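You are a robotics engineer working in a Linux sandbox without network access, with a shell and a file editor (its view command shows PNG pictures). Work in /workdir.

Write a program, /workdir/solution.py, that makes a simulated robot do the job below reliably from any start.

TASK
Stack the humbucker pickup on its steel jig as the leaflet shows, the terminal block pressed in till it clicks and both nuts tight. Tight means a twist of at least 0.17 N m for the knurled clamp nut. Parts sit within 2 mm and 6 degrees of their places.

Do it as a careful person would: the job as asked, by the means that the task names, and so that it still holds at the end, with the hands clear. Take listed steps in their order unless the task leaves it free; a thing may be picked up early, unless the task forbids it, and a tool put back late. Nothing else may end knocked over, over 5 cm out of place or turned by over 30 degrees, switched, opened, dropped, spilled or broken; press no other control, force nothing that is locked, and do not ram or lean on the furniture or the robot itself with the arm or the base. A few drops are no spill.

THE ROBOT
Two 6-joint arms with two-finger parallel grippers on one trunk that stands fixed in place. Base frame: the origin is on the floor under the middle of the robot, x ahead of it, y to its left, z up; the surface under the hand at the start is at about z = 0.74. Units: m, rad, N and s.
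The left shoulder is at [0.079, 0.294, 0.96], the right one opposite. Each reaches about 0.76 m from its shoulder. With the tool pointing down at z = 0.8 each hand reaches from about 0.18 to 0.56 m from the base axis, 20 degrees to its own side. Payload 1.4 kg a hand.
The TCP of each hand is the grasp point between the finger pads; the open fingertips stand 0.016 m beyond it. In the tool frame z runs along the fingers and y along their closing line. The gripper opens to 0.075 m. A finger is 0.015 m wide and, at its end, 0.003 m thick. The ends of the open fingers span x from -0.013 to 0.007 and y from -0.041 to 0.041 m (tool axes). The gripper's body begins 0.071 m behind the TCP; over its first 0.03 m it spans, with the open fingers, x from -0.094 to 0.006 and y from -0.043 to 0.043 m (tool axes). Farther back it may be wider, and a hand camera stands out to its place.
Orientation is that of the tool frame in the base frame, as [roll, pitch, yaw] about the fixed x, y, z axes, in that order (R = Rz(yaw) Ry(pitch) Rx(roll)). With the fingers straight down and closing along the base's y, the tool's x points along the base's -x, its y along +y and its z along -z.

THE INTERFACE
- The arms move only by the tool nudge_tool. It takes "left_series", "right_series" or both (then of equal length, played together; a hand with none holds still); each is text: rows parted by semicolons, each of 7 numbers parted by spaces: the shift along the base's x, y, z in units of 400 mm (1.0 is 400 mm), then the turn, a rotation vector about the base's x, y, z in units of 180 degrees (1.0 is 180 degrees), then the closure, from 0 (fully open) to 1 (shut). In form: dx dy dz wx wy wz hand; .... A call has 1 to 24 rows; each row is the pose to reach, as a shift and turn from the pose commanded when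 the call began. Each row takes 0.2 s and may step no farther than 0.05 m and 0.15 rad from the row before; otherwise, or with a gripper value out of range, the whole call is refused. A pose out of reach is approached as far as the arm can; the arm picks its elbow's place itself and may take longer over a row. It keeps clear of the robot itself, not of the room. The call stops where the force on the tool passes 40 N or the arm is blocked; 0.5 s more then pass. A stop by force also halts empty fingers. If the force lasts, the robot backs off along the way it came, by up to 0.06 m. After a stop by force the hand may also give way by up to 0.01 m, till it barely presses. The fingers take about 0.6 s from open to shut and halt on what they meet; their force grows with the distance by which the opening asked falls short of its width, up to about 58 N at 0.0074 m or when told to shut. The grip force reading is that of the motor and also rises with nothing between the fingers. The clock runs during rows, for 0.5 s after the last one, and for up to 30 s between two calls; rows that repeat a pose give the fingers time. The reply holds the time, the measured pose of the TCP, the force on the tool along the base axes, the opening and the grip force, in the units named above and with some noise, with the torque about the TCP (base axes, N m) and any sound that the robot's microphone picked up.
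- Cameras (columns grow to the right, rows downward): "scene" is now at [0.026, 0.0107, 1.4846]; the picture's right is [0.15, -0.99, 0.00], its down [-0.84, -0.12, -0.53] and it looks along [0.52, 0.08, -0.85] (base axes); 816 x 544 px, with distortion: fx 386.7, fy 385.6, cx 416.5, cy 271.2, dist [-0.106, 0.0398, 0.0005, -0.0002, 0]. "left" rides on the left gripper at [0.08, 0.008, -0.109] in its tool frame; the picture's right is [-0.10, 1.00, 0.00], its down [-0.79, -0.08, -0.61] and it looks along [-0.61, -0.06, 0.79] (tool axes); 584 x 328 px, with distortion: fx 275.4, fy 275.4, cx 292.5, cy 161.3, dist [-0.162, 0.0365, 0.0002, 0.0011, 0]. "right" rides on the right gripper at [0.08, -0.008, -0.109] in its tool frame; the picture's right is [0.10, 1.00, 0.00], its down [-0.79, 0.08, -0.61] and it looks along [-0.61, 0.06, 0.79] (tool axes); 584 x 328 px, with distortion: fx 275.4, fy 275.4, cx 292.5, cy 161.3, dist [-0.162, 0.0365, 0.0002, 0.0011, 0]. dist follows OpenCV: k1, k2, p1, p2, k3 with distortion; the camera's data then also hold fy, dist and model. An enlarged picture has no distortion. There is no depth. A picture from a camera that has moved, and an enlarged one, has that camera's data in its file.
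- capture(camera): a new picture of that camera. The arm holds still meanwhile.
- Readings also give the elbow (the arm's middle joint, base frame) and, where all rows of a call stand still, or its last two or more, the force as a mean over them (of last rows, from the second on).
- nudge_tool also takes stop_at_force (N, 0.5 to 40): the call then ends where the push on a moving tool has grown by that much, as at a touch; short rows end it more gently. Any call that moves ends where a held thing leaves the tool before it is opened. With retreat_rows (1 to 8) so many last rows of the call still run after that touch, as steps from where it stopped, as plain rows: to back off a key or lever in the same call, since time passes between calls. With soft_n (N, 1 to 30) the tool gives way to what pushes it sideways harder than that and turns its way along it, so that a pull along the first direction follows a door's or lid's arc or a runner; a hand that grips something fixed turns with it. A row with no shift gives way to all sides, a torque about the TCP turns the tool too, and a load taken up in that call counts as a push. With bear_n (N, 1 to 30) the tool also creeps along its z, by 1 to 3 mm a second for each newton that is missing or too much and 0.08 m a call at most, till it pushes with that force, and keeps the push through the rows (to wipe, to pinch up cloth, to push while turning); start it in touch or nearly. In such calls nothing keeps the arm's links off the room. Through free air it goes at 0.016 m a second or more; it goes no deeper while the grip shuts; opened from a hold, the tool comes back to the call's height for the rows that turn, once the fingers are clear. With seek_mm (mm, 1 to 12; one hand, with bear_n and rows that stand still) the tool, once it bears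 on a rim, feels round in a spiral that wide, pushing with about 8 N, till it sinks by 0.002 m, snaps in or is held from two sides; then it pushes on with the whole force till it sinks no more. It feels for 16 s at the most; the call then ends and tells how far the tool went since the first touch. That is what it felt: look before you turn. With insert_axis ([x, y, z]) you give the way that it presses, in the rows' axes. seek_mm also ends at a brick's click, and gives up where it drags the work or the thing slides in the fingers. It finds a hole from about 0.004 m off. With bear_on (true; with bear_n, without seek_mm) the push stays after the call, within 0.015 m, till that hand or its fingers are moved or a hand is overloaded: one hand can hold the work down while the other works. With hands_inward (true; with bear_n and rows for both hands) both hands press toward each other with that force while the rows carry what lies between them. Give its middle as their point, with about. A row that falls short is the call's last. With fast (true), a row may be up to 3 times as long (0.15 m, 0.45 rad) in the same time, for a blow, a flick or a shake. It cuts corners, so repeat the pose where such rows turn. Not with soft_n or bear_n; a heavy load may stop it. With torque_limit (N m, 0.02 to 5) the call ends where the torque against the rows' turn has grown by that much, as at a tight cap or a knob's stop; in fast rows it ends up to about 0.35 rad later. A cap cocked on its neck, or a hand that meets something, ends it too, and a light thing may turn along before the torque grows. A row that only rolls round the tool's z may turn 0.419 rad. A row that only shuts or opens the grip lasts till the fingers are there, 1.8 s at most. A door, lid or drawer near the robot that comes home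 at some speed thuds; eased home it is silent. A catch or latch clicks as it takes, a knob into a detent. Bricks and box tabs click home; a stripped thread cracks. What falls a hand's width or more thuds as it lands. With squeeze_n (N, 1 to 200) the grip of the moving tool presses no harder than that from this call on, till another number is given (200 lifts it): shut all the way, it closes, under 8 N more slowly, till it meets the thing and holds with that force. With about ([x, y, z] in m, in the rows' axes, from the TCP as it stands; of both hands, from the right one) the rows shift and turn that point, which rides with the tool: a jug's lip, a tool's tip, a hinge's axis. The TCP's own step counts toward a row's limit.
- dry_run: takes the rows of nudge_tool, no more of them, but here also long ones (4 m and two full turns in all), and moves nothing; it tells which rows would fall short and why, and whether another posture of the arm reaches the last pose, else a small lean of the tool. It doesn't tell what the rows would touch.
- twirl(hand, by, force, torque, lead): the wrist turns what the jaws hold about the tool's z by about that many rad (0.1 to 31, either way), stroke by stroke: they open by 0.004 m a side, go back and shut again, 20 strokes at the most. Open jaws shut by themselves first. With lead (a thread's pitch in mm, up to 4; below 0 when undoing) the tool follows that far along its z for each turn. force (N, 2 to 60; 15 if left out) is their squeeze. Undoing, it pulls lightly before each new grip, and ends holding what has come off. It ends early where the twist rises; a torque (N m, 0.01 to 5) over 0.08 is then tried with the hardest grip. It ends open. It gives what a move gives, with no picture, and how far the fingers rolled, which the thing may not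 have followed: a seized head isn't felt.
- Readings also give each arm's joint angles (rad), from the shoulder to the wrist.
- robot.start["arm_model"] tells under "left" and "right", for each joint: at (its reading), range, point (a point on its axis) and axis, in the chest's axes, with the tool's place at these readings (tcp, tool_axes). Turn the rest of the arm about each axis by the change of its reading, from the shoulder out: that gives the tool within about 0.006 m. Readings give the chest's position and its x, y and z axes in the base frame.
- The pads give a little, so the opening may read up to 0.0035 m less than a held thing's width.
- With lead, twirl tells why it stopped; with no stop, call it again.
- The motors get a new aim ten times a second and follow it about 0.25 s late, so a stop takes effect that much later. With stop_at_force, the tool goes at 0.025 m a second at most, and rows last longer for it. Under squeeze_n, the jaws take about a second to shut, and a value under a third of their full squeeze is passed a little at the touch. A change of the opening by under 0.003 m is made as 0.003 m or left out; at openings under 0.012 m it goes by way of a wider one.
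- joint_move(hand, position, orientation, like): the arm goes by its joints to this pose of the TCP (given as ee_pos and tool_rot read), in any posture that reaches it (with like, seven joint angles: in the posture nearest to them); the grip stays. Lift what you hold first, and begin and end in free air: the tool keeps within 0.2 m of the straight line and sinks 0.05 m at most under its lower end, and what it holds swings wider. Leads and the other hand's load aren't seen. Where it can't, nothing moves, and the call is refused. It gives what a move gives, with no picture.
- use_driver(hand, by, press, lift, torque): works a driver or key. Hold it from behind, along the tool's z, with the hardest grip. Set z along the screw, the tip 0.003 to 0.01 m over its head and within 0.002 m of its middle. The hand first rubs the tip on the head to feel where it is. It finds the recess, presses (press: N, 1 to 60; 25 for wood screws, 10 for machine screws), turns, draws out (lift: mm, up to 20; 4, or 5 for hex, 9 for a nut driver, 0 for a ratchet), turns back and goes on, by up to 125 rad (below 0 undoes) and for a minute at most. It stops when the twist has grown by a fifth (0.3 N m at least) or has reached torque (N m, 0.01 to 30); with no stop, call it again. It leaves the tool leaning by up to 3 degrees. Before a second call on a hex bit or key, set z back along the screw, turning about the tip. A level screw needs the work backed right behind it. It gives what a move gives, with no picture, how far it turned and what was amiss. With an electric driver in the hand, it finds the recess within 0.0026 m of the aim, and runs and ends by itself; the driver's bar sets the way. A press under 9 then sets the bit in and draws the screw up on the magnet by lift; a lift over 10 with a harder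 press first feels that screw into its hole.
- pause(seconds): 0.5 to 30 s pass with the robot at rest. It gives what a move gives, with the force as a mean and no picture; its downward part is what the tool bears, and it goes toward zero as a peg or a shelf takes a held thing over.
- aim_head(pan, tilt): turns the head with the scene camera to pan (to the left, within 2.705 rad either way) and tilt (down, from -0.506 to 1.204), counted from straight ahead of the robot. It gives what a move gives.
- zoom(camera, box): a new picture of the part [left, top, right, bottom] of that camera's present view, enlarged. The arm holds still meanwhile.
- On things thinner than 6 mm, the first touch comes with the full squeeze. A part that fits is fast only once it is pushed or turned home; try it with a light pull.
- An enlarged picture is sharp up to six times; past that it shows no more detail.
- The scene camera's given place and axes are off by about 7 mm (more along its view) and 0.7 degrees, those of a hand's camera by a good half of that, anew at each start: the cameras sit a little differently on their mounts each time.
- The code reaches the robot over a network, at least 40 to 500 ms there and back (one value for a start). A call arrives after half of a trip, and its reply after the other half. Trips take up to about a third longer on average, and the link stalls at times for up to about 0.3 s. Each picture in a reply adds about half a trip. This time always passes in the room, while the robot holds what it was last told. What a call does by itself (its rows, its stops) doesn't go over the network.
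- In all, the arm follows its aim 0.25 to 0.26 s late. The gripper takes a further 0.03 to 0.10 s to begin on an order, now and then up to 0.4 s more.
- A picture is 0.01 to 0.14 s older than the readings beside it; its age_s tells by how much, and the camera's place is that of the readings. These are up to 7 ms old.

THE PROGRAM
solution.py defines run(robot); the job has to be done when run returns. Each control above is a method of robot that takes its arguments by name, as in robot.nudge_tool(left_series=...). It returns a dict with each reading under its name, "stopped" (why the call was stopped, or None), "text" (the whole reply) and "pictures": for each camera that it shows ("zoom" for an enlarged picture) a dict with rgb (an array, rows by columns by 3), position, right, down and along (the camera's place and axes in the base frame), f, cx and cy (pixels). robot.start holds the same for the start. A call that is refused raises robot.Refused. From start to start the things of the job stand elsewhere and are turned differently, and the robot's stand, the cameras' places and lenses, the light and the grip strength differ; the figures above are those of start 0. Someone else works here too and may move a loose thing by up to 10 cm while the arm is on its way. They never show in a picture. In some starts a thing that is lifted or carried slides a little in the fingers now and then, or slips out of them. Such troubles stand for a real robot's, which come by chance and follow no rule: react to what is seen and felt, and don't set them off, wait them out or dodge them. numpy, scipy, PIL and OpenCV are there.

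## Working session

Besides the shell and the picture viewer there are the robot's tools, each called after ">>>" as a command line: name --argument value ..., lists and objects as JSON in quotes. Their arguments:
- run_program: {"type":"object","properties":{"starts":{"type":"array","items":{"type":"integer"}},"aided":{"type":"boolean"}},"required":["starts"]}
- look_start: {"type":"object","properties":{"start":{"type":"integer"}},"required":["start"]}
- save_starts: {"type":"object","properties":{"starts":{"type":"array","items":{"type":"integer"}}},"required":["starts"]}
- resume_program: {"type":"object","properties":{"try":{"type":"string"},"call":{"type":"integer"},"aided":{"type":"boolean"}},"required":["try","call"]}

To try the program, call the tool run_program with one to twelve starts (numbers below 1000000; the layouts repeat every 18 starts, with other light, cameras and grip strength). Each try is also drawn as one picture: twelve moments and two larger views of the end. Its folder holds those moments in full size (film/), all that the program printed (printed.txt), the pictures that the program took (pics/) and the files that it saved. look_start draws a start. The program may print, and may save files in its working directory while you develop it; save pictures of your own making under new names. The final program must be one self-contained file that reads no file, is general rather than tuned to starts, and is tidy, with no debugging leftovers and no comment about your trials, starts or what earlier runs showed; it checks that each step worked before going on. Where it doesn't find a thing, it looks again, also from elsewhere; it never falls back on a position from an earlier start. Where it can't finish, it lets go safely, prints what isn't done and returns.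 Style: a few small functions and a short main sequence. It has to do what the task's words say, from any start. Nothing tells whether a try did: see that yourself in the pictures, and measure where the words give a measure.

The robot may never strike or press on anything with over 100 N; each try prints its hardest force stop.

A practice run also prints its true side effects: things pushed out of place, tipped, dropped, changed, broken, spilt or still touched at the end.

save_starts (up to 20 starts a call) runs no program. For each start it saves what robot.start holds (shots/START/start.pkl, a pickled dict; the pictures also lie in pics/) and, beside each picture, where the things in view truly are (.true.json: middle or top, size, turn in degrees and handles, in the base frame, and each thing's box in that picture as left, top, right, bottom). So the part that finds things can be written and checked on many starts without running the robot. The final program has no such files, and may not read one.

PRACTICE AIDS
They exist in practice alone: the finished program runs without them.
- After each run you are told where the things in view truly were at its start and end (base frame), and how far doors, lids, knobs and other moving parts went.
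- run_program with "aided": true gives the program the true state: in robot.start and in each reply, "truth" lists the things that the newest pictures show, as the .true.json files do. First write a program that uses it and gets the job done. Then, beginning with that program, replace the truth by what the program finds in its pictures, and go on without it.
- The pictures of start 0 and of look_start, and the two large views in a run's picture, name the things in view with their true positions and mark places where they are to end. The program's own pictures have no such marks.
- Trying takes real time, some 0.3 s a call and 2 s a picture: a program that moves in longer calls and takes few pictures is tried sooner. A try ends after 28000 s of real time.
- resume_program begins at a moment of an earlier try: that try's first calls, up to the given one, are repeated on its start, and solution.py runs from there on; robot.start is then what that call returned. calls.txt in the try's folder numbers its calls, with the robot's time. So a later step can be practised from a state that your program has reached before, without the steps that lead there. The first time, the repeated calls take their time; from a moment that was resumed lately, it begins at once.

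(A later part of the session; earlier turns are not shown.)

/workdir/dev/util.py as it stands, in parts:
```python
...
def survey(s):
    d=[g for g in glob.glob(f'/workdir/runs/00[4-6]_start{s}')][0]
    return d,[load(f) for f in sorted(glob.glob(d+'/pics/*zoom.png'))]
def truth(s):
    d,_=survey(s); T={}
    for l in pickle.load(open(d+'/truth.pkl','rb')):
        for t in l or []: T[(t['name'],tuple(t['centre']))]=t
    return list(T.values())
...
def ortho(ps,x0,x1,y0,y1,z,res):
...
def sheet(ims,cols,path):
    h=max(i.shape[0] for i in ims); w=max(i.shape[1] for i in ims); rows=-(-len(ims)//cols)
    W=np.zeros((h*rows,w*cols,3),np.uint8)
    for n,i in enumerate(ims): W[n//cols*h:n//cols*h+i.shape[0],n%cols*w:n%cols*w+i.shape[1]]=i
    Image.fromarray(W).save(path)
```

```bash
cd /workdir/dev; cat lib.py util.py show.py build.py t_bias.py t_plan.py; ls ../runs | head -80; ls ../shots/0 ../shots/0/pics; cat ../shots/0/pics/000_scene.true.json | head -c 3000
```

```text
import glob as _g
from util import *
for _f in sorted(_g.glob('/workdir/dev/p[0-9]_*.py')): exec(compile(open(_f).read(),_f,'exec'))
np.set_printoptions(suppress=True,precision=1,linewidth=220)
def f1(v): return "[" + " ".join(f"{x:.1f}" for x in v) + "]"
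def f6(v): return f1(v[:3]) + f1(np.asarray(v[3:]) / DEG)
def draw(v,bodies,others=(),k=1,im=None):
    im=cv2.resize(v.rgb,None,fx=k,fy=k,interpolation=cv2.INTER_CUBIC) if im is None else im
    if not bodies: return im
    P,uv,n=outline(v,bodies,others,most=2500); s=support(v,uv,n)
    for (u,w),q in zip(uv,s): cv2.circle(im,(int(((u+.5)*k-.5)*16),int(((w+.5)*k-.5)*16)),6,(0,255,0) if q>.3 else (255,0,255),-1,cv2.LINE_AA,4)
    return im
def calib(vs,B):
    S=[b for b in B if b.kind in('jig','plate','cover')]; piv=pose([500,S[0].T[1,3],760])
    for srch,sp in((25,[15,15,5,.01,.01,.01]),(3,[15,15,15,.02,.02,.02]),(0,[15,15,15,.02,.02,.02])):
        M,sh=fit(vs,S,[],piv,sp,srch)
        for v in vs: v.T=inv(M)@v.T
    return sh
def rundir(r): return sorted(_g.glob(f'/workdir/runs/{r}*'))[0]
def picture(d,n,LOG):
    files=sorted([f for f in _g.glob(f'{d}/pics/*.png') if not f.split('/')[-1].startswith('000')],key=lambda f:int(f.split('/')[-1].split('_')[0]))
    k=sum(1 for l in LOG[:n] if l[0] in('zoom','capture')); return load(files[k-1])
def bodies_of(rows): return [Body(k,T,FINGERS[s[0]] if s else None) for k,T,s in rows]
import json,glob,pickle,numpy as np,cv2
from PIL import Image
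def load(path):
    p=json.load(open(path[:-4]+'.json')); p={k:(np.array(v) if isinstance(v,list) else v) for k,v in p.items()}
    p['rgb']=np.array(Image.open(path).convert('RGB')); return p
def survey(s):
    d=[g for g in glob.glob(f'/workdir/runs/00[4-6]_start{s}')][0]
    return d,[load(f) for f in sorted(glob.glob(d+'/pics/*zoom.png'))]
def truth(s):
    d,_=survey(s); T={}
    for l in pickle.load(open(d+'/truth.pkl','rb')):
        for t in l or []: T[(t['name'],tuple(t['centre']))]=t
    return list(T.values())
def proj(p,X):
    c=(np.asarray(X,float)-p['position'])@np.array([p['right'],p['down'],p['along']]).T
    return c[...,:2]/c[...,2:]*p['f']+[p['cx'],p['cy']]
def ortho(ps,x0,x1,y0,y1,z,res):
    xs=np.arange(x1,x0,-res); ys=np.arange(y1,y0,-res)
    X=np.stack([*np.meshgrid(xs,ys,indexing='ij'),np.full((len(xs),len(ys)),z)],-1)
    out=np.zeros(X.shape,np.uint8); best=np.zeros(X.shape[:2])
    for p in ps:
        uv=proj(p,X).astype(np.float32); h,w=p['rgb'].shape[:2]
        m=np.minimum(np.minimum(uv[...,0],w-1-uv[...,0]),np.minimum(uv[...,1],h-1-uv[...,1]))
        im=cv2.remap(p['rgb'],uv[...,0],uv[...,1],cv2.INTER_LINEAR); k=m>best; out[k]=im[k]; best[k]=m[k]
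    return out
def sheet(ims,cols,path):
    h=max(i.shape[0] for i in ims); w=max(i.shape[1] for i in ims); rows=-(-len(ims)//cols)
    W=np.zeros((h*rows,w*cols,3),np.uint8)
    for n,i in enumerate(ims): W[n//cols*h:n//cols*h+i.shape[0],n%cols*w:n%cols*w+i.shape[1]]=i
    Image.fromarray(W).save(path)
# show.py RUN [calls...|label:xx] : overlays of the recorded looks
from lib import *
import sys,os; os.system("rm -f /tmp/a.png")
d=rundir(sys.argv[1]); LOG,SEEN=pickle.load(open(d+'/log.pkl','rb'))
args=sys.argv[2:]; raw='raw' in args; args=[a for a in args if a!='raw']; k=1
if args and args[0][0]=='x': k=float(args[0][1:]); args=args[1:]
def want(n,label):
    for a in args:
        if '-' in a and a[0].isdigit():
            lo,hi=map(int,a.split('-'))
            if lo<=n<=hi: return True
        elif a==str(n) or (not a.isdigit() and a in label): return True
    return not args
last={n:(n,l,T,r) for n,l,T,r in SEEN}; ims=[]
for n,label,T,rows in last.values():
    if not want(n,label): continue
    p=picture(d,n,LOG); v=View(p,T); im=draw(v,[] if raw else bodies_of(rows),k=k)
    if im.shape[1]<600*k: im=np.ascontiguousarray(im[::-1,::-1])
    else: im=cv2.resize(im,None,fx=.715,fy=.715,interpolation=cv2.INTER_AREA)
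    cv2.putText(im,f'{n} {label}',(4,14),0,.5,(255,255,0),1,cv2.LINE_AA); ims.append(im)
if os.path.exists('/tmp/a.png'): os.remove('/tmp/a.png')
print(len(ims)); sheet(ims[:12],min(len(ims),3 if k==1 else 2 if k<2 else 1),'/tmp/a.png')
import sys,pickle,numpy as np
parts=sys.argv[1:]
src=''.join(open(f'/workdir/dev/{p}.py').read() for p in parts)
if '%W0%' in src: src=src.replace('%W0%',repr([(k,np.round(T,4).tolist()) for k,T in pickle.load(open('/workdir/dev/w0b.pkl','rb'))]))
compile(src,'s','exec'); open('/workdir/solution.py','w').write(src); print(len(src.split('\n')),'lines')
from lib import *
import lib
def run(jigshape,label):
  print(label)
  for r in ('016_start0','016_start54'):
    d=rundir(r); LOG,SEEN=pickle.load(open(d+'/log.pkl','rb')); res={}
    for i,(n,l,T,rows) in enumerate(SEEN):
        if l not in('in','out','back','left','right'): continue
        for mode in('all','alljig','jig','jigz'):
            B=bodies_of(rows); own=B[-3:]; W=B[:-3]; jig=[b for b in W if b.kind=='jig'][0]; jig.shape=jigshape
            v=View(picture(d,n,LOG),T.copy()); z=View(picture(d,SEEN[i+1][0],LOG),T.copy()); piv=pose(own[2].middle)
            M,sh=fit([v],W,own,piv,[3,3,3,.015,.015,.015],1)
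            for b in W: b.T=M@b.T
            if mode=='alljig': M,sh=fit([v],[jig],own,pose(jig.middle),[2,2,.02,1e-4,1e-4,.01],0); jig.T=M@jig.T
            if mode=='jig': M,sh=fit([v],[jig],own,piv,[3,3,3,.01,.01,.01],0); jig.T=M@jig.T
            if mode=='jigz': M,sh=fit([v,z],[jig],own,piv,[3,3,3,.01,.01,.01],0); jig.T=M@jig.T
            M,s2=fit([z] if mode=='jigz' else [v],[own[2]],own[:2],piv,[1.5,1.5,1.5,.02,.02,.02],0); S=M@own[2].T
            rel=inv(jig.T@pose([-66,0,49]))@S; res.setdefault(mode,[]).append(np.r_[jig.T[:3,:3]@rel[:3,3],(jig.T[:3,:3]@rel[:3,2])[:2]/DEG])
    for m,a in res.items(): print(' ',r,m,np.mean(a,0).round(2).tolist())
post=lambda h:[np.vstack([rod(2.5,11,h-2,i*66,n=16),ring(1.4,h,i*66,n=16)]) for i in TWO]
run(Shape([slab(180,100,0,12)]+post(49.3)),'plain')
run(Shape([slab(179.4,99.4,0,11.8)]+post(49.3)),'small')
import pickle,time,sys
for f in ('p1_geom','p2_parts','p3_vision','p4_arm','p5_plan'): exec(open(f+'.py').read())
np.set_printoptions(suppress=True,precision=1,linewidth=200)
class A:
    def __init__(s,y): s.base=np.array([60,y,960.])
    def margin(s,T): return joints(s.base,T)[1]
arms=[A(300),A(-300)]
W=[Body({'square':'holder'}.get(k,k),T) for k,T in pickle.load(open('w0.pkl','rb'))]
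jig=[b for b in W if b.kind=='jig'][0]; print(jig.T)
goal={'plate':(0,0,12),'coil':(0,13,14),'cover':(0,0,14),'pole':(28,13,14),'sleeve':(66,0,16.5),'nut':(66,0,50)}
for b in W:
    if b.kind not in goal: continue
    t=time.time(); g=Ground([c for c in W if c is not b]); c1,P1=grip_costs(arms,g,b.kind,b.T,HANDLING[b.kind][2]); c2,P2=grip_costs(arms,g,b.kind,jig.T@pose(goal[b.kind]),HANDLING[b.kind][3])
    c=c1+c2+np.array([x[2] for x in HANDLING[b.kind][0]]); a,i=np.unravel_index(c.argmin(),c.shape); G=HANDLING[b.kind][0][i][0]
    print(b.kind,b.T[:3,3],'pick',c1.min(1),'put',c2.min(1),'both',c.min(1),'q',joints(arms[a].base,P1[a,i]@G)[0]/DEG,joints(arms[a].base,P2[a,i]@G)[0]/DEG,round(time.time()-t,2))
001_start0
003_start0
004_start0
004_start1
004_start2
005_start10
005_start11
005_start12
005_start13
005_start14
005_start3
005_start4
005_start5
005_start6
005_start7
005_start8
005_start9
006_start15
006_start16
006_start17
007_start0
008_start0
009_start0
010_start0
011_start18
011_start36
012_start18
012_start36
013_start1
013_start2
013_start3
013_start4
014_start0
014_start36
014_start54
015_start0
015_start36
015_start54
016_start0
016_start54
../shots/0:
pics
start.pkl

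../shots/0/pics:
000_left.json
000_left.png
000_left.true.json
000_right.json
000_right.png
000_right.true.json
000_scene.json
000_scene.png
000_scene.true.json
{"time_s": 0.0, "things": [{"name": "potting jig", "centre": [0.475, 0.05, 0.776], "size": [0.18, 0.1, 0.05], "yaw": -90.0, "tilt": 0, "foot_top_z": [0.751, 0.801], "box": [382, 246, 469, 297]}, {"name": "pickup base plate", "centre": [0.426, 0.27, 0.768], "size": [0.154, 0.077, 0.016], "yaw": -90.0, "tilt": 0, "foot_top_z": [0.76, 0.776], "box": [288, 258, 363, 292]}, {"name": "pickup coil", "centre": [0.604, 0.295, 0.759], "size": [0.096, 0.024, 0.016], "yaw": -3.0, "tilt": 0, "foot_top_z": [0.751, 0.767]}, {"name": "pole piece", "centre": [0.495, 0.189, 0.762], "size": [0.01, 0.009, 0.023], "yaw": 76.0, "tilt": 0, "foot_top_z": [0.751, 0.774], "box": [365, 250, 370, 259]}, {"name": "pole piece", "centre": [0.405, 0.042, 0.762], "size": [0.01, 0.009, 0.023], "yaw": -178.0, "tilt": 0, "foot_top_z": [0.751, 0.774], "box": [424, 293, 429, 302]}, {"name": "pole piece", "centre": [0.497, -0.184, 0.762], "size": [0.01, 0.009, 0.023], "yaw": -171.0, "tilt": 0, "foot_top_z": [0.751, 0.774], "box": [530, 270, 536, 278]}, {"name": "pole piece", "centre": [0.514, -0.275, 0.751], "size": [0.01, 0.009, 0.023], "yaw": 46.0, "tilt": 0, "foot_top_z": [0.74, 0.763]}, {"name": "pickup coil", "centre": [0.525, 0.29, 0.759], "size": [0.096, 0.024, 0.016], "yaw": -93.0, "tilt": 0, "foot_top_z": [0.751, 0.767], "box": [308, 236, 346, 249]}, {"name": "pole piece", "centre": [0.405, -0.011, 0.762], "size": [0.01, 0.009, 0.023], "yaw": 153.0, "tilt": 0, "foot_top_z": [0.751, 0.774], "box": [448, 297, 453, 305]}, {"name": "pole piece", "centre": [0.407, -0.068, 0.762], "size": [0.01, 0.009, 0.023], "yaw": -48.0, "tilt": 0, "foot_top_z":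 [0.751, 0.774], "box": [475, 299, 482, 308]}, {"name": "pole piece", "centre": [0.383, -0.16, 0.745], "size": [0.01, 0.009, 0.023], "yaw": 91.0, "tilt": 90, "foot_top_z": [0.74, 0.749], "box": [518, 317, 522, 329]}, {"name": "pole piece", "centre": [0.501, -0.075, 0.762], "size": [0.01, 0.009, 0.023], "yaw": 122.0, "tilt": 0, "foot_top_z": [0.751, 0.774], "box": [482, 262, 487, 271]}, {"name": "pickup cover", "centre": [0.555, -0.16, 0.761], "size": [0.152, 0.058, 0.02], "yaw": -93.0, "tilt": 0, "foot_top_z": [0.751, 0.77], "box": [488, 236, 544, 269]}, {"name": "clamp sleeve", "centre": [0.64, 0.158, 0.761], "size": [0.014, 0.014, 0.02], "yaw": -34.0, "tilt": 0, "foot_top_z": [0.751, 0.771], "box": [389, 204, 395, 213]}, {"name": "clamp sleeve", "centre": [0.59, 0.086, 0.761], "size": [0.014, 0.014, 0.02], "yaw": -22.0, "tilt": 0, "foot_top_z": [0.751, 0.771], "box": [415, 223, 421, 233]}, {"name": "knurled clamp nut", "centre": [0.552, 0.207, 0.757], "size": [0.025, 0.025, 0.012], "yaw": 102.0, "tilt": 0, "foot_top_z": [0.751, 0.763], "box": [361, 229, 370, 241]}]}
```

View /workdir/start0/pics/000_scene.png

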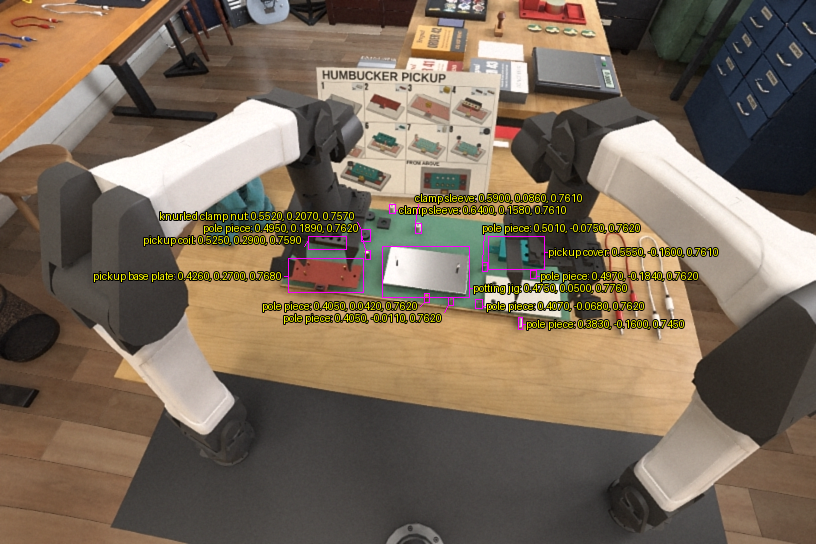

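```bash
cd /workdir/dev; cat > /tmp/o.py <<'E'
import sys; sys.path.insert(0,'/workdir/dev')
from lib import *
ims=[]
for s in map(int,sys.argv[1:]):
    d,ps=survey(s); T=truth(s)
    y0=[t for t in T if t['name']=='pickup base plate'][0]['centre'][1]-.22
    ims.append(ortho(ps,.33,.76,y0-.40,y0+.40,.755,.0008))
sheet(ims,2 if len(ims)>1 else 1,'/tmp/a.png')
print(ps[0]['rgb'].shape,ps[0]['f'],[ (k,v) for k,v in ps[0].items() if k!='rgb'])
E
rm -f /tmp/a.png; python /tmp/o.py 0 3 7 8
```

```text
(542, 816, 3) 2077.4 [('position', array([0. , 0. , 1.5])), ('right', array([ 0.1, -1. ,  0. ])), ('down', array([-0.8, -0.1, -0.6])), ('along', array([ 0.6,  0.1, -0.8])), ('f', 2077.4), ('cx', 1028.5), ('cy', 161.4), ('age_s', 0.098)]
```

View /tmp/a.png

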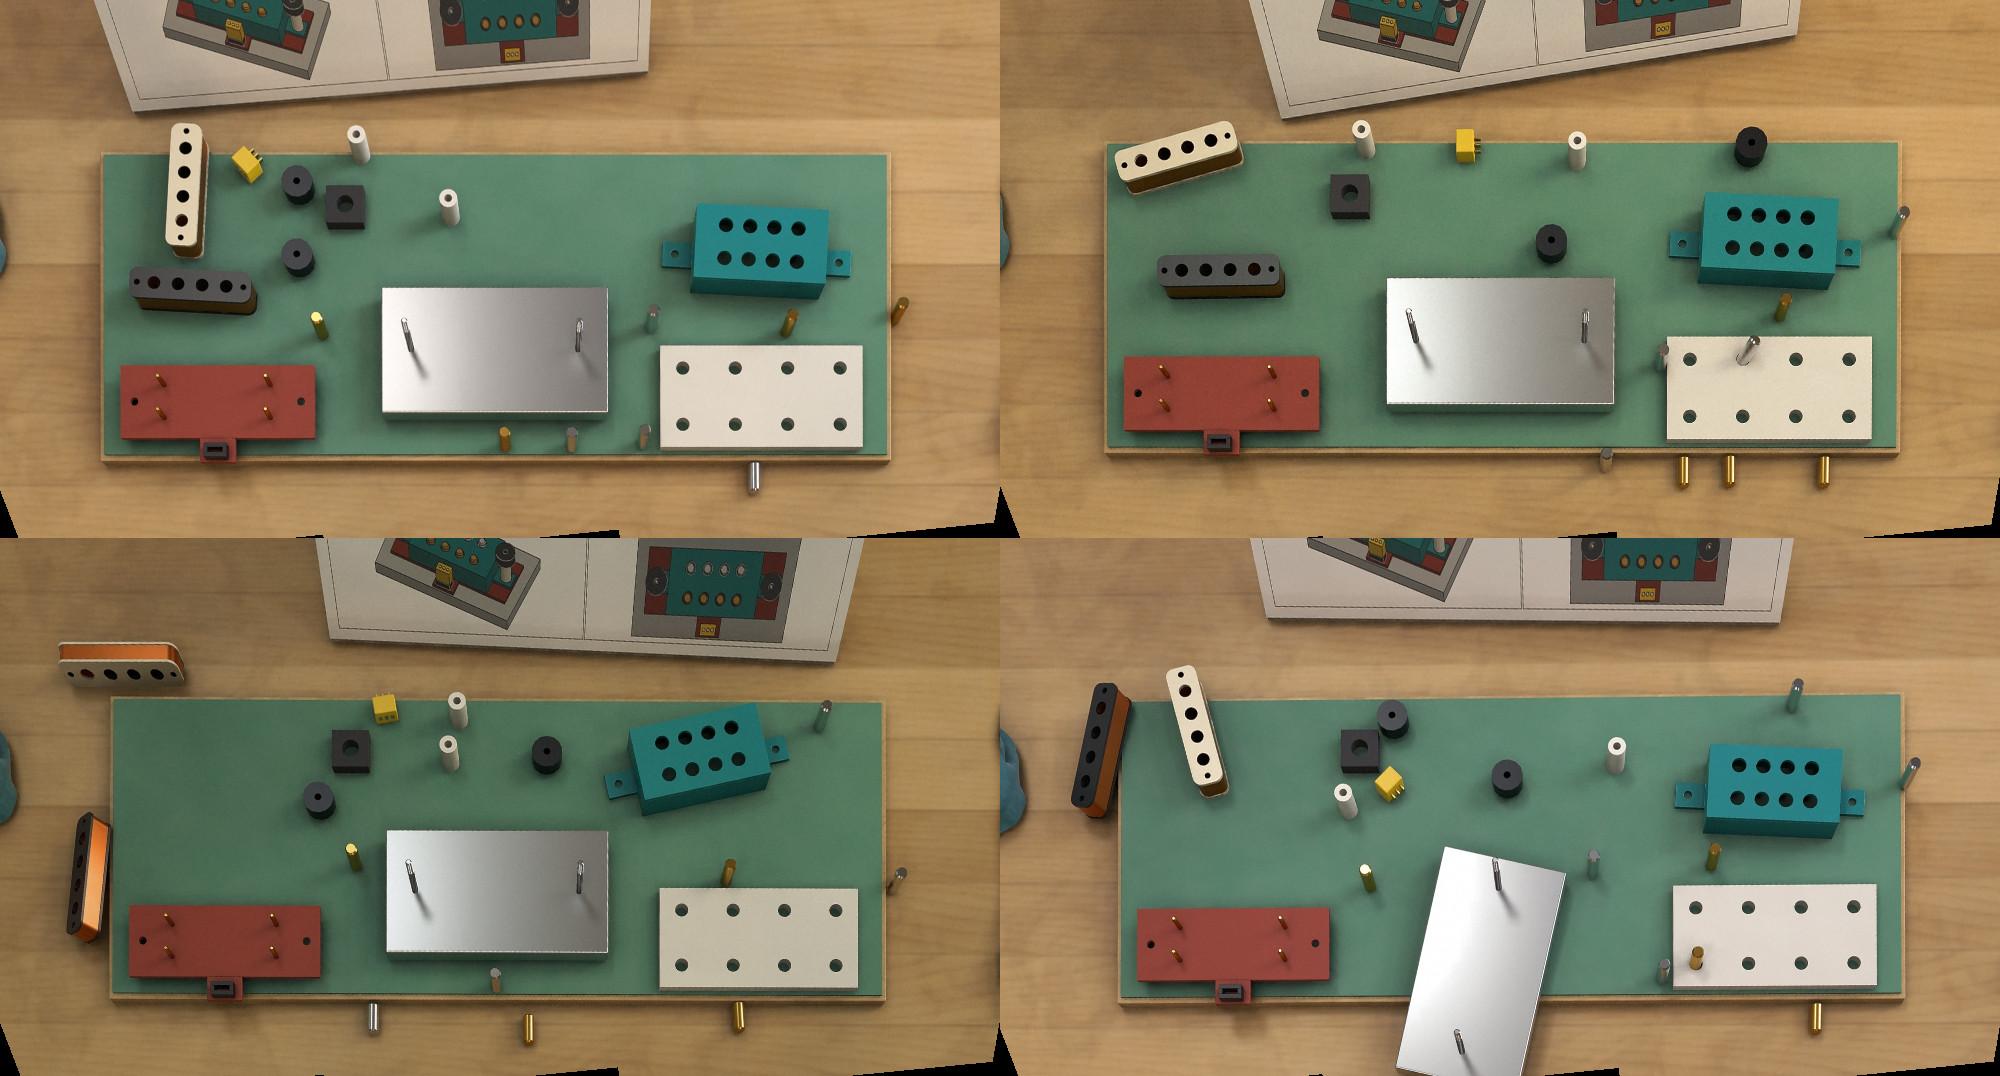

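```bash
cd /workdir/dev
cat > /tmp/c.py <<'E'
import sys; sys.path.insert(0,'/workdir/dev')
from lib import *
import collections
C=collections.defaultdict(list)
for s in range(18):
    d,ps=survey(s); T=truth(s)
    pl=[t for t in T if t['name']=='pickup base plate'][0]['centre']; y0=pl[1]-.22; dx=pl[0]-.426
    im=ortho(ps,.33+dx,.76+dx,y0-.40,y0+.40,.755,.001).astype(float)
    def col(x,y,r=4): return np.median(im[int((.76+dx-x)*1000)-r:int((.76+dx-x)*1000)+r,int((y0+.4-y)*1000)-r:int((y0+.4-y)*1000)+r].reshape(-1,3),0)
    w=col(.442+dx,y0-.213,8); 
    print(s,'white',w,'mat',col(.49+dx,y0+.28)/w*100,col(.5+dx,y0-.29)/w*100,'table',col(.35+dx,y0+.2)/w*100,col(.6+dx,y0-.37)/w*100,'red',col(.44+dx,y0+.22)/w*100,'leaf',col(.75+dx,y0)/w*100, pl, [t['foot_top_z'] for t in T if t['name']=='potting jig'])
E
python /tmp/c.py
```

```text
0 white [225. 214. 198.] mat [36.4 54.2 47.5] [43.1 63.6 56.1] table [80.4 67.3 49. ] [87.6 74.3 55.6] red [65.3 31.3 27.8] leaf [16.9 36.4 35.9] [0.426, 0.27, 0.768] [[0.751, 0.801]]
1 white [214. 207. 193.] mat [36.9 54.6 48.2] [43.5 64.3 57. ] table [79.4 67.1 48.7] [86.  72.9 53.9] red [64.5 31.4 28.5] leaf [20.6 21.3 22. ] [0.426, 0.27, 0.768] [[0.751, 0.801]]
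2 white [243. 244. 236.] mat [25.9 36.3 32.2] [37.  53.7 47.5] table [83.1 69.7 53. ] [85.2 70.9 51.7] red [68.7 34.4 31.8] leaf [86.  84.  82.2] [0.426, 0.27, 0.768] [[0.748, 0.801]]
3 white [226. 214. 189.] mat [37.6 55.1 48.1] [45.6 65.4 56.6] table [78.3 65.9 47.9] [88.5 73.4 53.4] red [64.2 30.8 27.5] leaf [86.5 85.  84.7] [0.426, 0.27, 0.768] [[0.751, 0.801]]
4 white [211. 204. 193.] mat [61.6 29.9 27.7] [100.9 101.  101. ] table [80.6 68.1 50.3] [86.7 72.5 52.3] red [62.3 30.4 28. ] leaf [0. 0. 0.] [0.476, 0.27, 0.768] [[0.751, 0.801]]
5 white [254. 249. 227.] mat [40.9 58.4 49.8] [35.6 45.6 36.8] table [84.6 68.3 49.3] [93.3 76.7 56.8] red [68.9 32.5 28.6] leaf [61.4 58.8 55.9] [0.426, 0.37, 0.768] [[0.751, 0.801]]
6 white [244. 234. 212.] mat [36.9 53.8 47.2] [45.1 64.5 56.8] table [76.8 63.7 45.3] [93.2 78.2 58. ] red [64.8 31.2 27.8] leaf [64.3 64.1 62.7] [0.426, 0.27, 0.768] [[0.751, 0.801]]
7 white [193. 185. 165.] mat [35.8 53.5 46.1] [44.  64.9 57. ] table [79.3 66.8 48.8] [88.6 74.9 53.9] red [64.8 30.8 27.3] leaf [19.7 20.5 21.2] [0.426, 0.27, 0.768] [[0.751, 0.801]]
8 white [225. 215. 205.] mat [39.1 57.2 50.2] [43.1 63.3 56.1] table [82.7 70.2 52.7] [84.9 71.6 54.1] red [65.8 32.6 29.8] leaf [83.1 81.4 79. ] [0.426, 0.27, 0.768] [[0.747, 0.802]]
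9 white [245. 232. 217.] mat [23.3 33.2 28.8] [44.5 64.  56.2] table [84.5 71.1 54.4] [88.2 73.3 53.9] red [69.4 34.5 31.3] leaf [45.5 44.8 44.2] [0.426, 0.27, 0.768] [[0.751, 0.801]]
10 white [199. 193. 179.] mat [32.7 47.9 41.9] [42.7 63.7 56.4] table [81.4 67.9 49.2] [82.9 69.4 50.6] red [67.3 32.6 29.1] leaf [18.1 42.5 43. ] [0.426, 0.27, 0.768] [[0.751, 0.801]]
11 white [208. 199. 177.] mat [40.4 60.1 52.5] [55.3 54.3 23.7] table [77.4 64.8 48.6] [85.1 71.4 52. ] red [64.9 32.2 29.4] leaf [38.  18.6 16.9] [0.426, 0.37, 0.768] [[0.751, 0.801]]
12 white [216. 209. 194.] mat [40.3 59.8 52.6] [41.2 62.2 54.6] table [75.9 63.6 45.9] [83.1 70.3 51.5] red [65.7 32.1 28.9] leaf [81.5 80.4 79.4] [0.426, 0.47, 0.768] [[0.743, 0.806]]
13 white [194. 185. 169.] mat [29.9 30.3 33.1] [42.8 63.2 55.6] table [81.4 68.1 49.7] [86.1 72.4 53.3] red [64.4 30.8 27.8] leaf [68.  65.9 64.5] [0.425, 0.37, 0.768] [[0.751, 0.801]]
14 white [246. 227. 200.] mat [41.9 61.2 53.5] [44.3 63.4 55.5] table [82.5 69.2 52. ] [85.8 71.4 52. ] red [66.7 32.6 30. ] leaf [72.  69.6 68. ] [0.426, 0.37, 0.768] [[0.751, 0.801]]
15 white [214. 213. 199.] mat [39.3 57.7 50.8] [40.2 61.  53.8] table [79.9 67.6 50.3] [87.9 74.4 54.8] red [64.5 31.9 28.6] leaf [17.8 39.4 39.7] [0.426, 0.32, 0.768] [[0.751, 0.801]]
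16 white [238. 212. 183.] mat [29.4 43.6 38.5] [44.5 65.1 56.8] table [71.4 58.3 41. ] [95.  79.2 58.2] red [63.9 30.2 26.5] leaf [63.  62.7 61.7] [0.426, 0.47, 0.768] [[0.751, 0.801]]
17 white [211. 205. 187.] mat [38.4 56.1 48.7] [39.3 59.  51.9] table [82.  69.8 51.9] [82.2 69.3 50. ] red [65.4 32.2 28.9] leaf [50.7 49.8 48.9] [0.426, 0.27, 0.768] [[0.751, 0.801]]
```

```bash
cd /workdir/dev; cat > /tmp/o2.py <<'E'
import sys; sys.path.insert(0,'/workdir/dev')
from lib import *
ims=[]
for s in map(int,sys.argv[1:]):
    d,ps=survey(s); T=truth(s)
    pl=[t for t in T if t['name']=='pickup base plate'][0]['centre']; y0=pl[1]-.22; dx=pl[0]-.426
    ims.append(ortho(ps,.27+dx,.79+dx,y0-.47,y0+.47,.755,.0019))
sheet(ims,4,'/tmp/a.png')
E
rm -f /tmp/a.png; python /tmp/o2.py 1 2 4 5 6 9 10 11 12 13 14 15 16 17; cat ../runs/004_start0/calls.txt | cut -c1-250
```

```text
1 3.5 s nudge_tool
2 4.7 s aim_head
3 4.9 s capture
4 5.3 s zoom
5 5.6 s zoom
6 6.0 s zoom
7 6.3 s zoom
8 6.6 s zoom
9 7.0 s zoom
```

View /tmp/a.png

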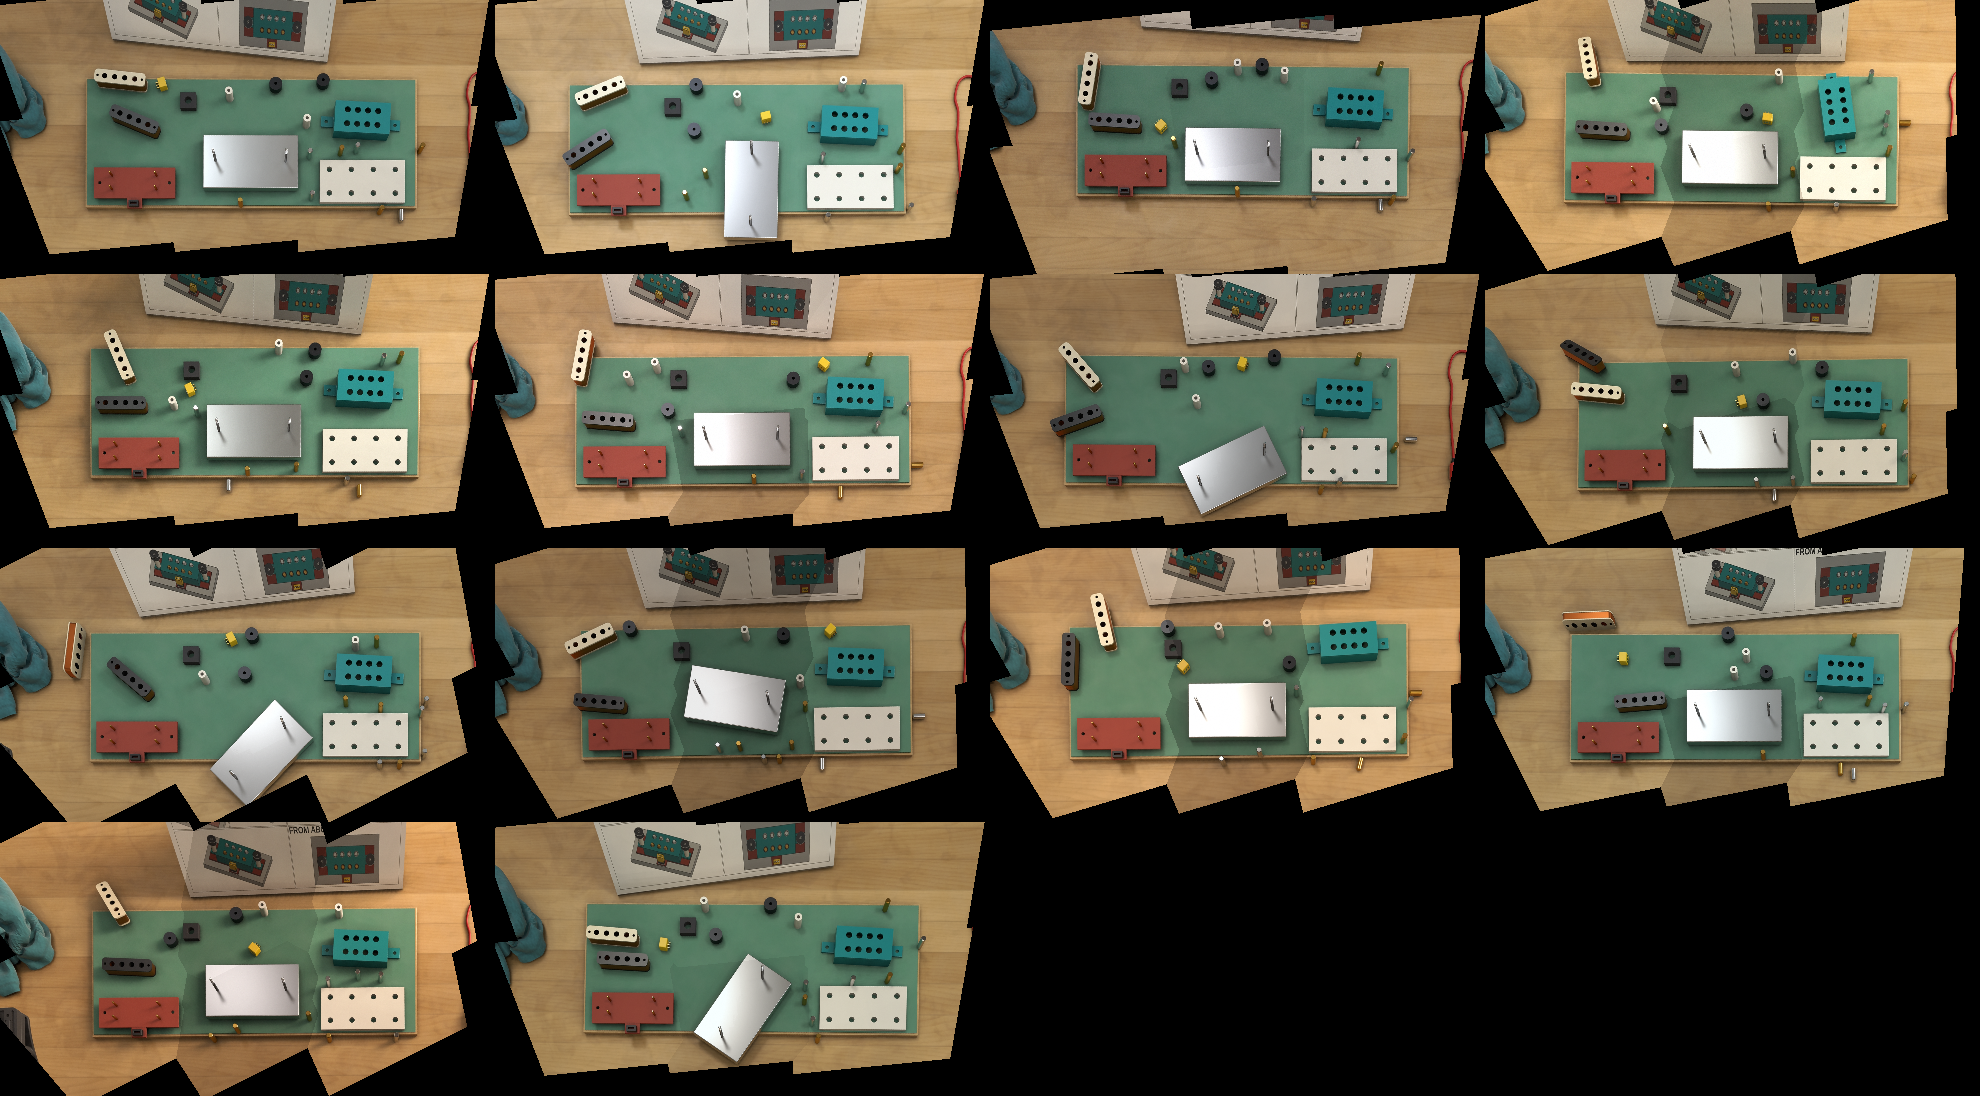

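```bash
cd /workdir/dev; cat > /tmp/c.py <<'E'
import sys; sys.path.insert(0,'/workdir/dev')
from lib import *
for s in range(18):
    T=truth(s)
    print(s,[(t['centre'],t['yaw'],t['tilt'],t['foot_top_z']) for t in T if t['name']=='potting jig'], [(t['centre'],t['yaw'],t['tilt']) for t in T if t['name']=='pickup coil'])
E
python /tmp/c.py; sed -i 's/ims.append(ortho.*/ims.append(ortho(ps,.30+dx,.56+dx,y0-.2,y0+.12,.755,.0005))/; s/sheet(ims,4/sheet(ims,3/' /tmp/o2.py; rm -f /tmp/a.png; python /tmp/o2.py 2 8 12
```

```text
0 [([0.475, 0.05, 0.776], -90.0, 0, [0.751, 0.801])] [([0.604, 0.295, 0.759], -3.0, 0), ([0.525, 0.29, 0.759], -93.0, 0)]
1 [([0.475, 0.05, 0.776], -90.0, 0, [0.751, 0.801])] [([0.631, 0.297, 0.759], 84.0, 0), ([0.553, 0.27, 0.759], 68.0, 0)]
2 [([0.435, 0.023, 0.775], 179.0, 1, [0.748, 0.801])] [([0.618, 0.302, 0.759], 112.0, 0), ([0.513, 0.327, 0.759], -57.0, 0)]
3 [([0.475, 0.05, 0.776], -90.0, 0, [0.751, 0.801])] [([0.622, 0.304, 0.759], -74.0, 0), ([0.529, 0.271, 0.759], 91.0, 0)]
4 [([0.515, 0.068, 0.776], 90.0, 0, [0.751, 0.801])] [([0.652, 0.339, 0.759], 171.0, 0), ([0.575, 0.29, 0.759], -93.0, 0)]
5 [([0.475, 0.15, 0.776], -90.0, 0, [0.751, 0.801])] [([0.657, 0.418, 0.757], -166.0, 11), ([0.525, 0.39, 0.759], -93.0, 0)]
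6 [([0.475, 0.05, 0.776], -90.0, 0, [0.751, 0.801])] [([0.617, 0.306, 0.759], 23.0, 0), ([0.527, 0.303, 0.759], -90.0, 0)]
7 [([0.475, 0.05, 0.776], -90.0, 0, [0.751, 0.801])] [([0.668, 0.358, 0.752], -90.0, 90), ([0.491, 0.384, 0.754], 174.0, 37)]
8 [([0.412, 0.072, 0.774], 167.0, 2, [0.747, 0.802])] [([0.608, 0.3, 0.759], -165.0, 0), ([0.596, 0.38, 0.756], 165.0, 20)]
9 [([0.475, 0.05, 0.776], -90.0, 0, [0.751, 0.801])] [([0.633, 0.349, 0.759], -10.0, 0), ([0.513, 0.3, 0.759], -95.0, 0)]
10 [([0.417, 0.048, 0.776], 116.0, 0, [0.751, 0.801])] [([0.611, 0.335, 0.759], 41.0, 0), ([0.511, 0.34, 0.759], -70.0, 0)]
11 [([0.475, 0.15, 0.776], -90.0, 0, [0.751, 0.801])] [([0.575, 0.424, 0.759], -96.0, 0), ([0.648, 0.455, 0.759], 56.0, 17)]
12 [([0.402, 0.234, 0.774], -45.0, 4, [0.743, 0.806])] [([0.607, 0.597, 0.752], 173.0, 90), ([0.546, 0.483, 0.759], -130.0, 0)]
13 [([0.498, 0.168, 0.776], 80.0, 0, [0.751, 0.801])] [([0.614, 0.441, 0.759], -66.0, 0), ([0.495, 0.424, 0.759], -96.0, 0)]
14 [([0.475, 0.15, 0.776], -90.0, 0, [0.751, 0.801])] [([0.642, 0.397, 0.759], 12.0, 0), ([0.57, 0.46, 0.759], 178.0, 0)]
15 [([0.475, 0.1, 0.776], -90.0, 0, [0.751, 0.801])] [([0.668, 0.382, 0.752], 92.0, 90), ([0.504, 0.278, 0.759], -85.0, 0)]
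16 [([0.475, 0.25, 0.776], -90.0, 0, [0.751, 0.801])] [([0.65, 0.522, 0.758], 32.0, 13), ([0.525, 0.49, 0.759], -93.0, 0)]
17 [([0.436, 0.063, 0.776], -34.0, 0, [0.751, 0.801])] [([0.572, 0.311, 0.759], 85.0, 0), ([0.525, 0.29, 0.759], -93.0, 0)]
```

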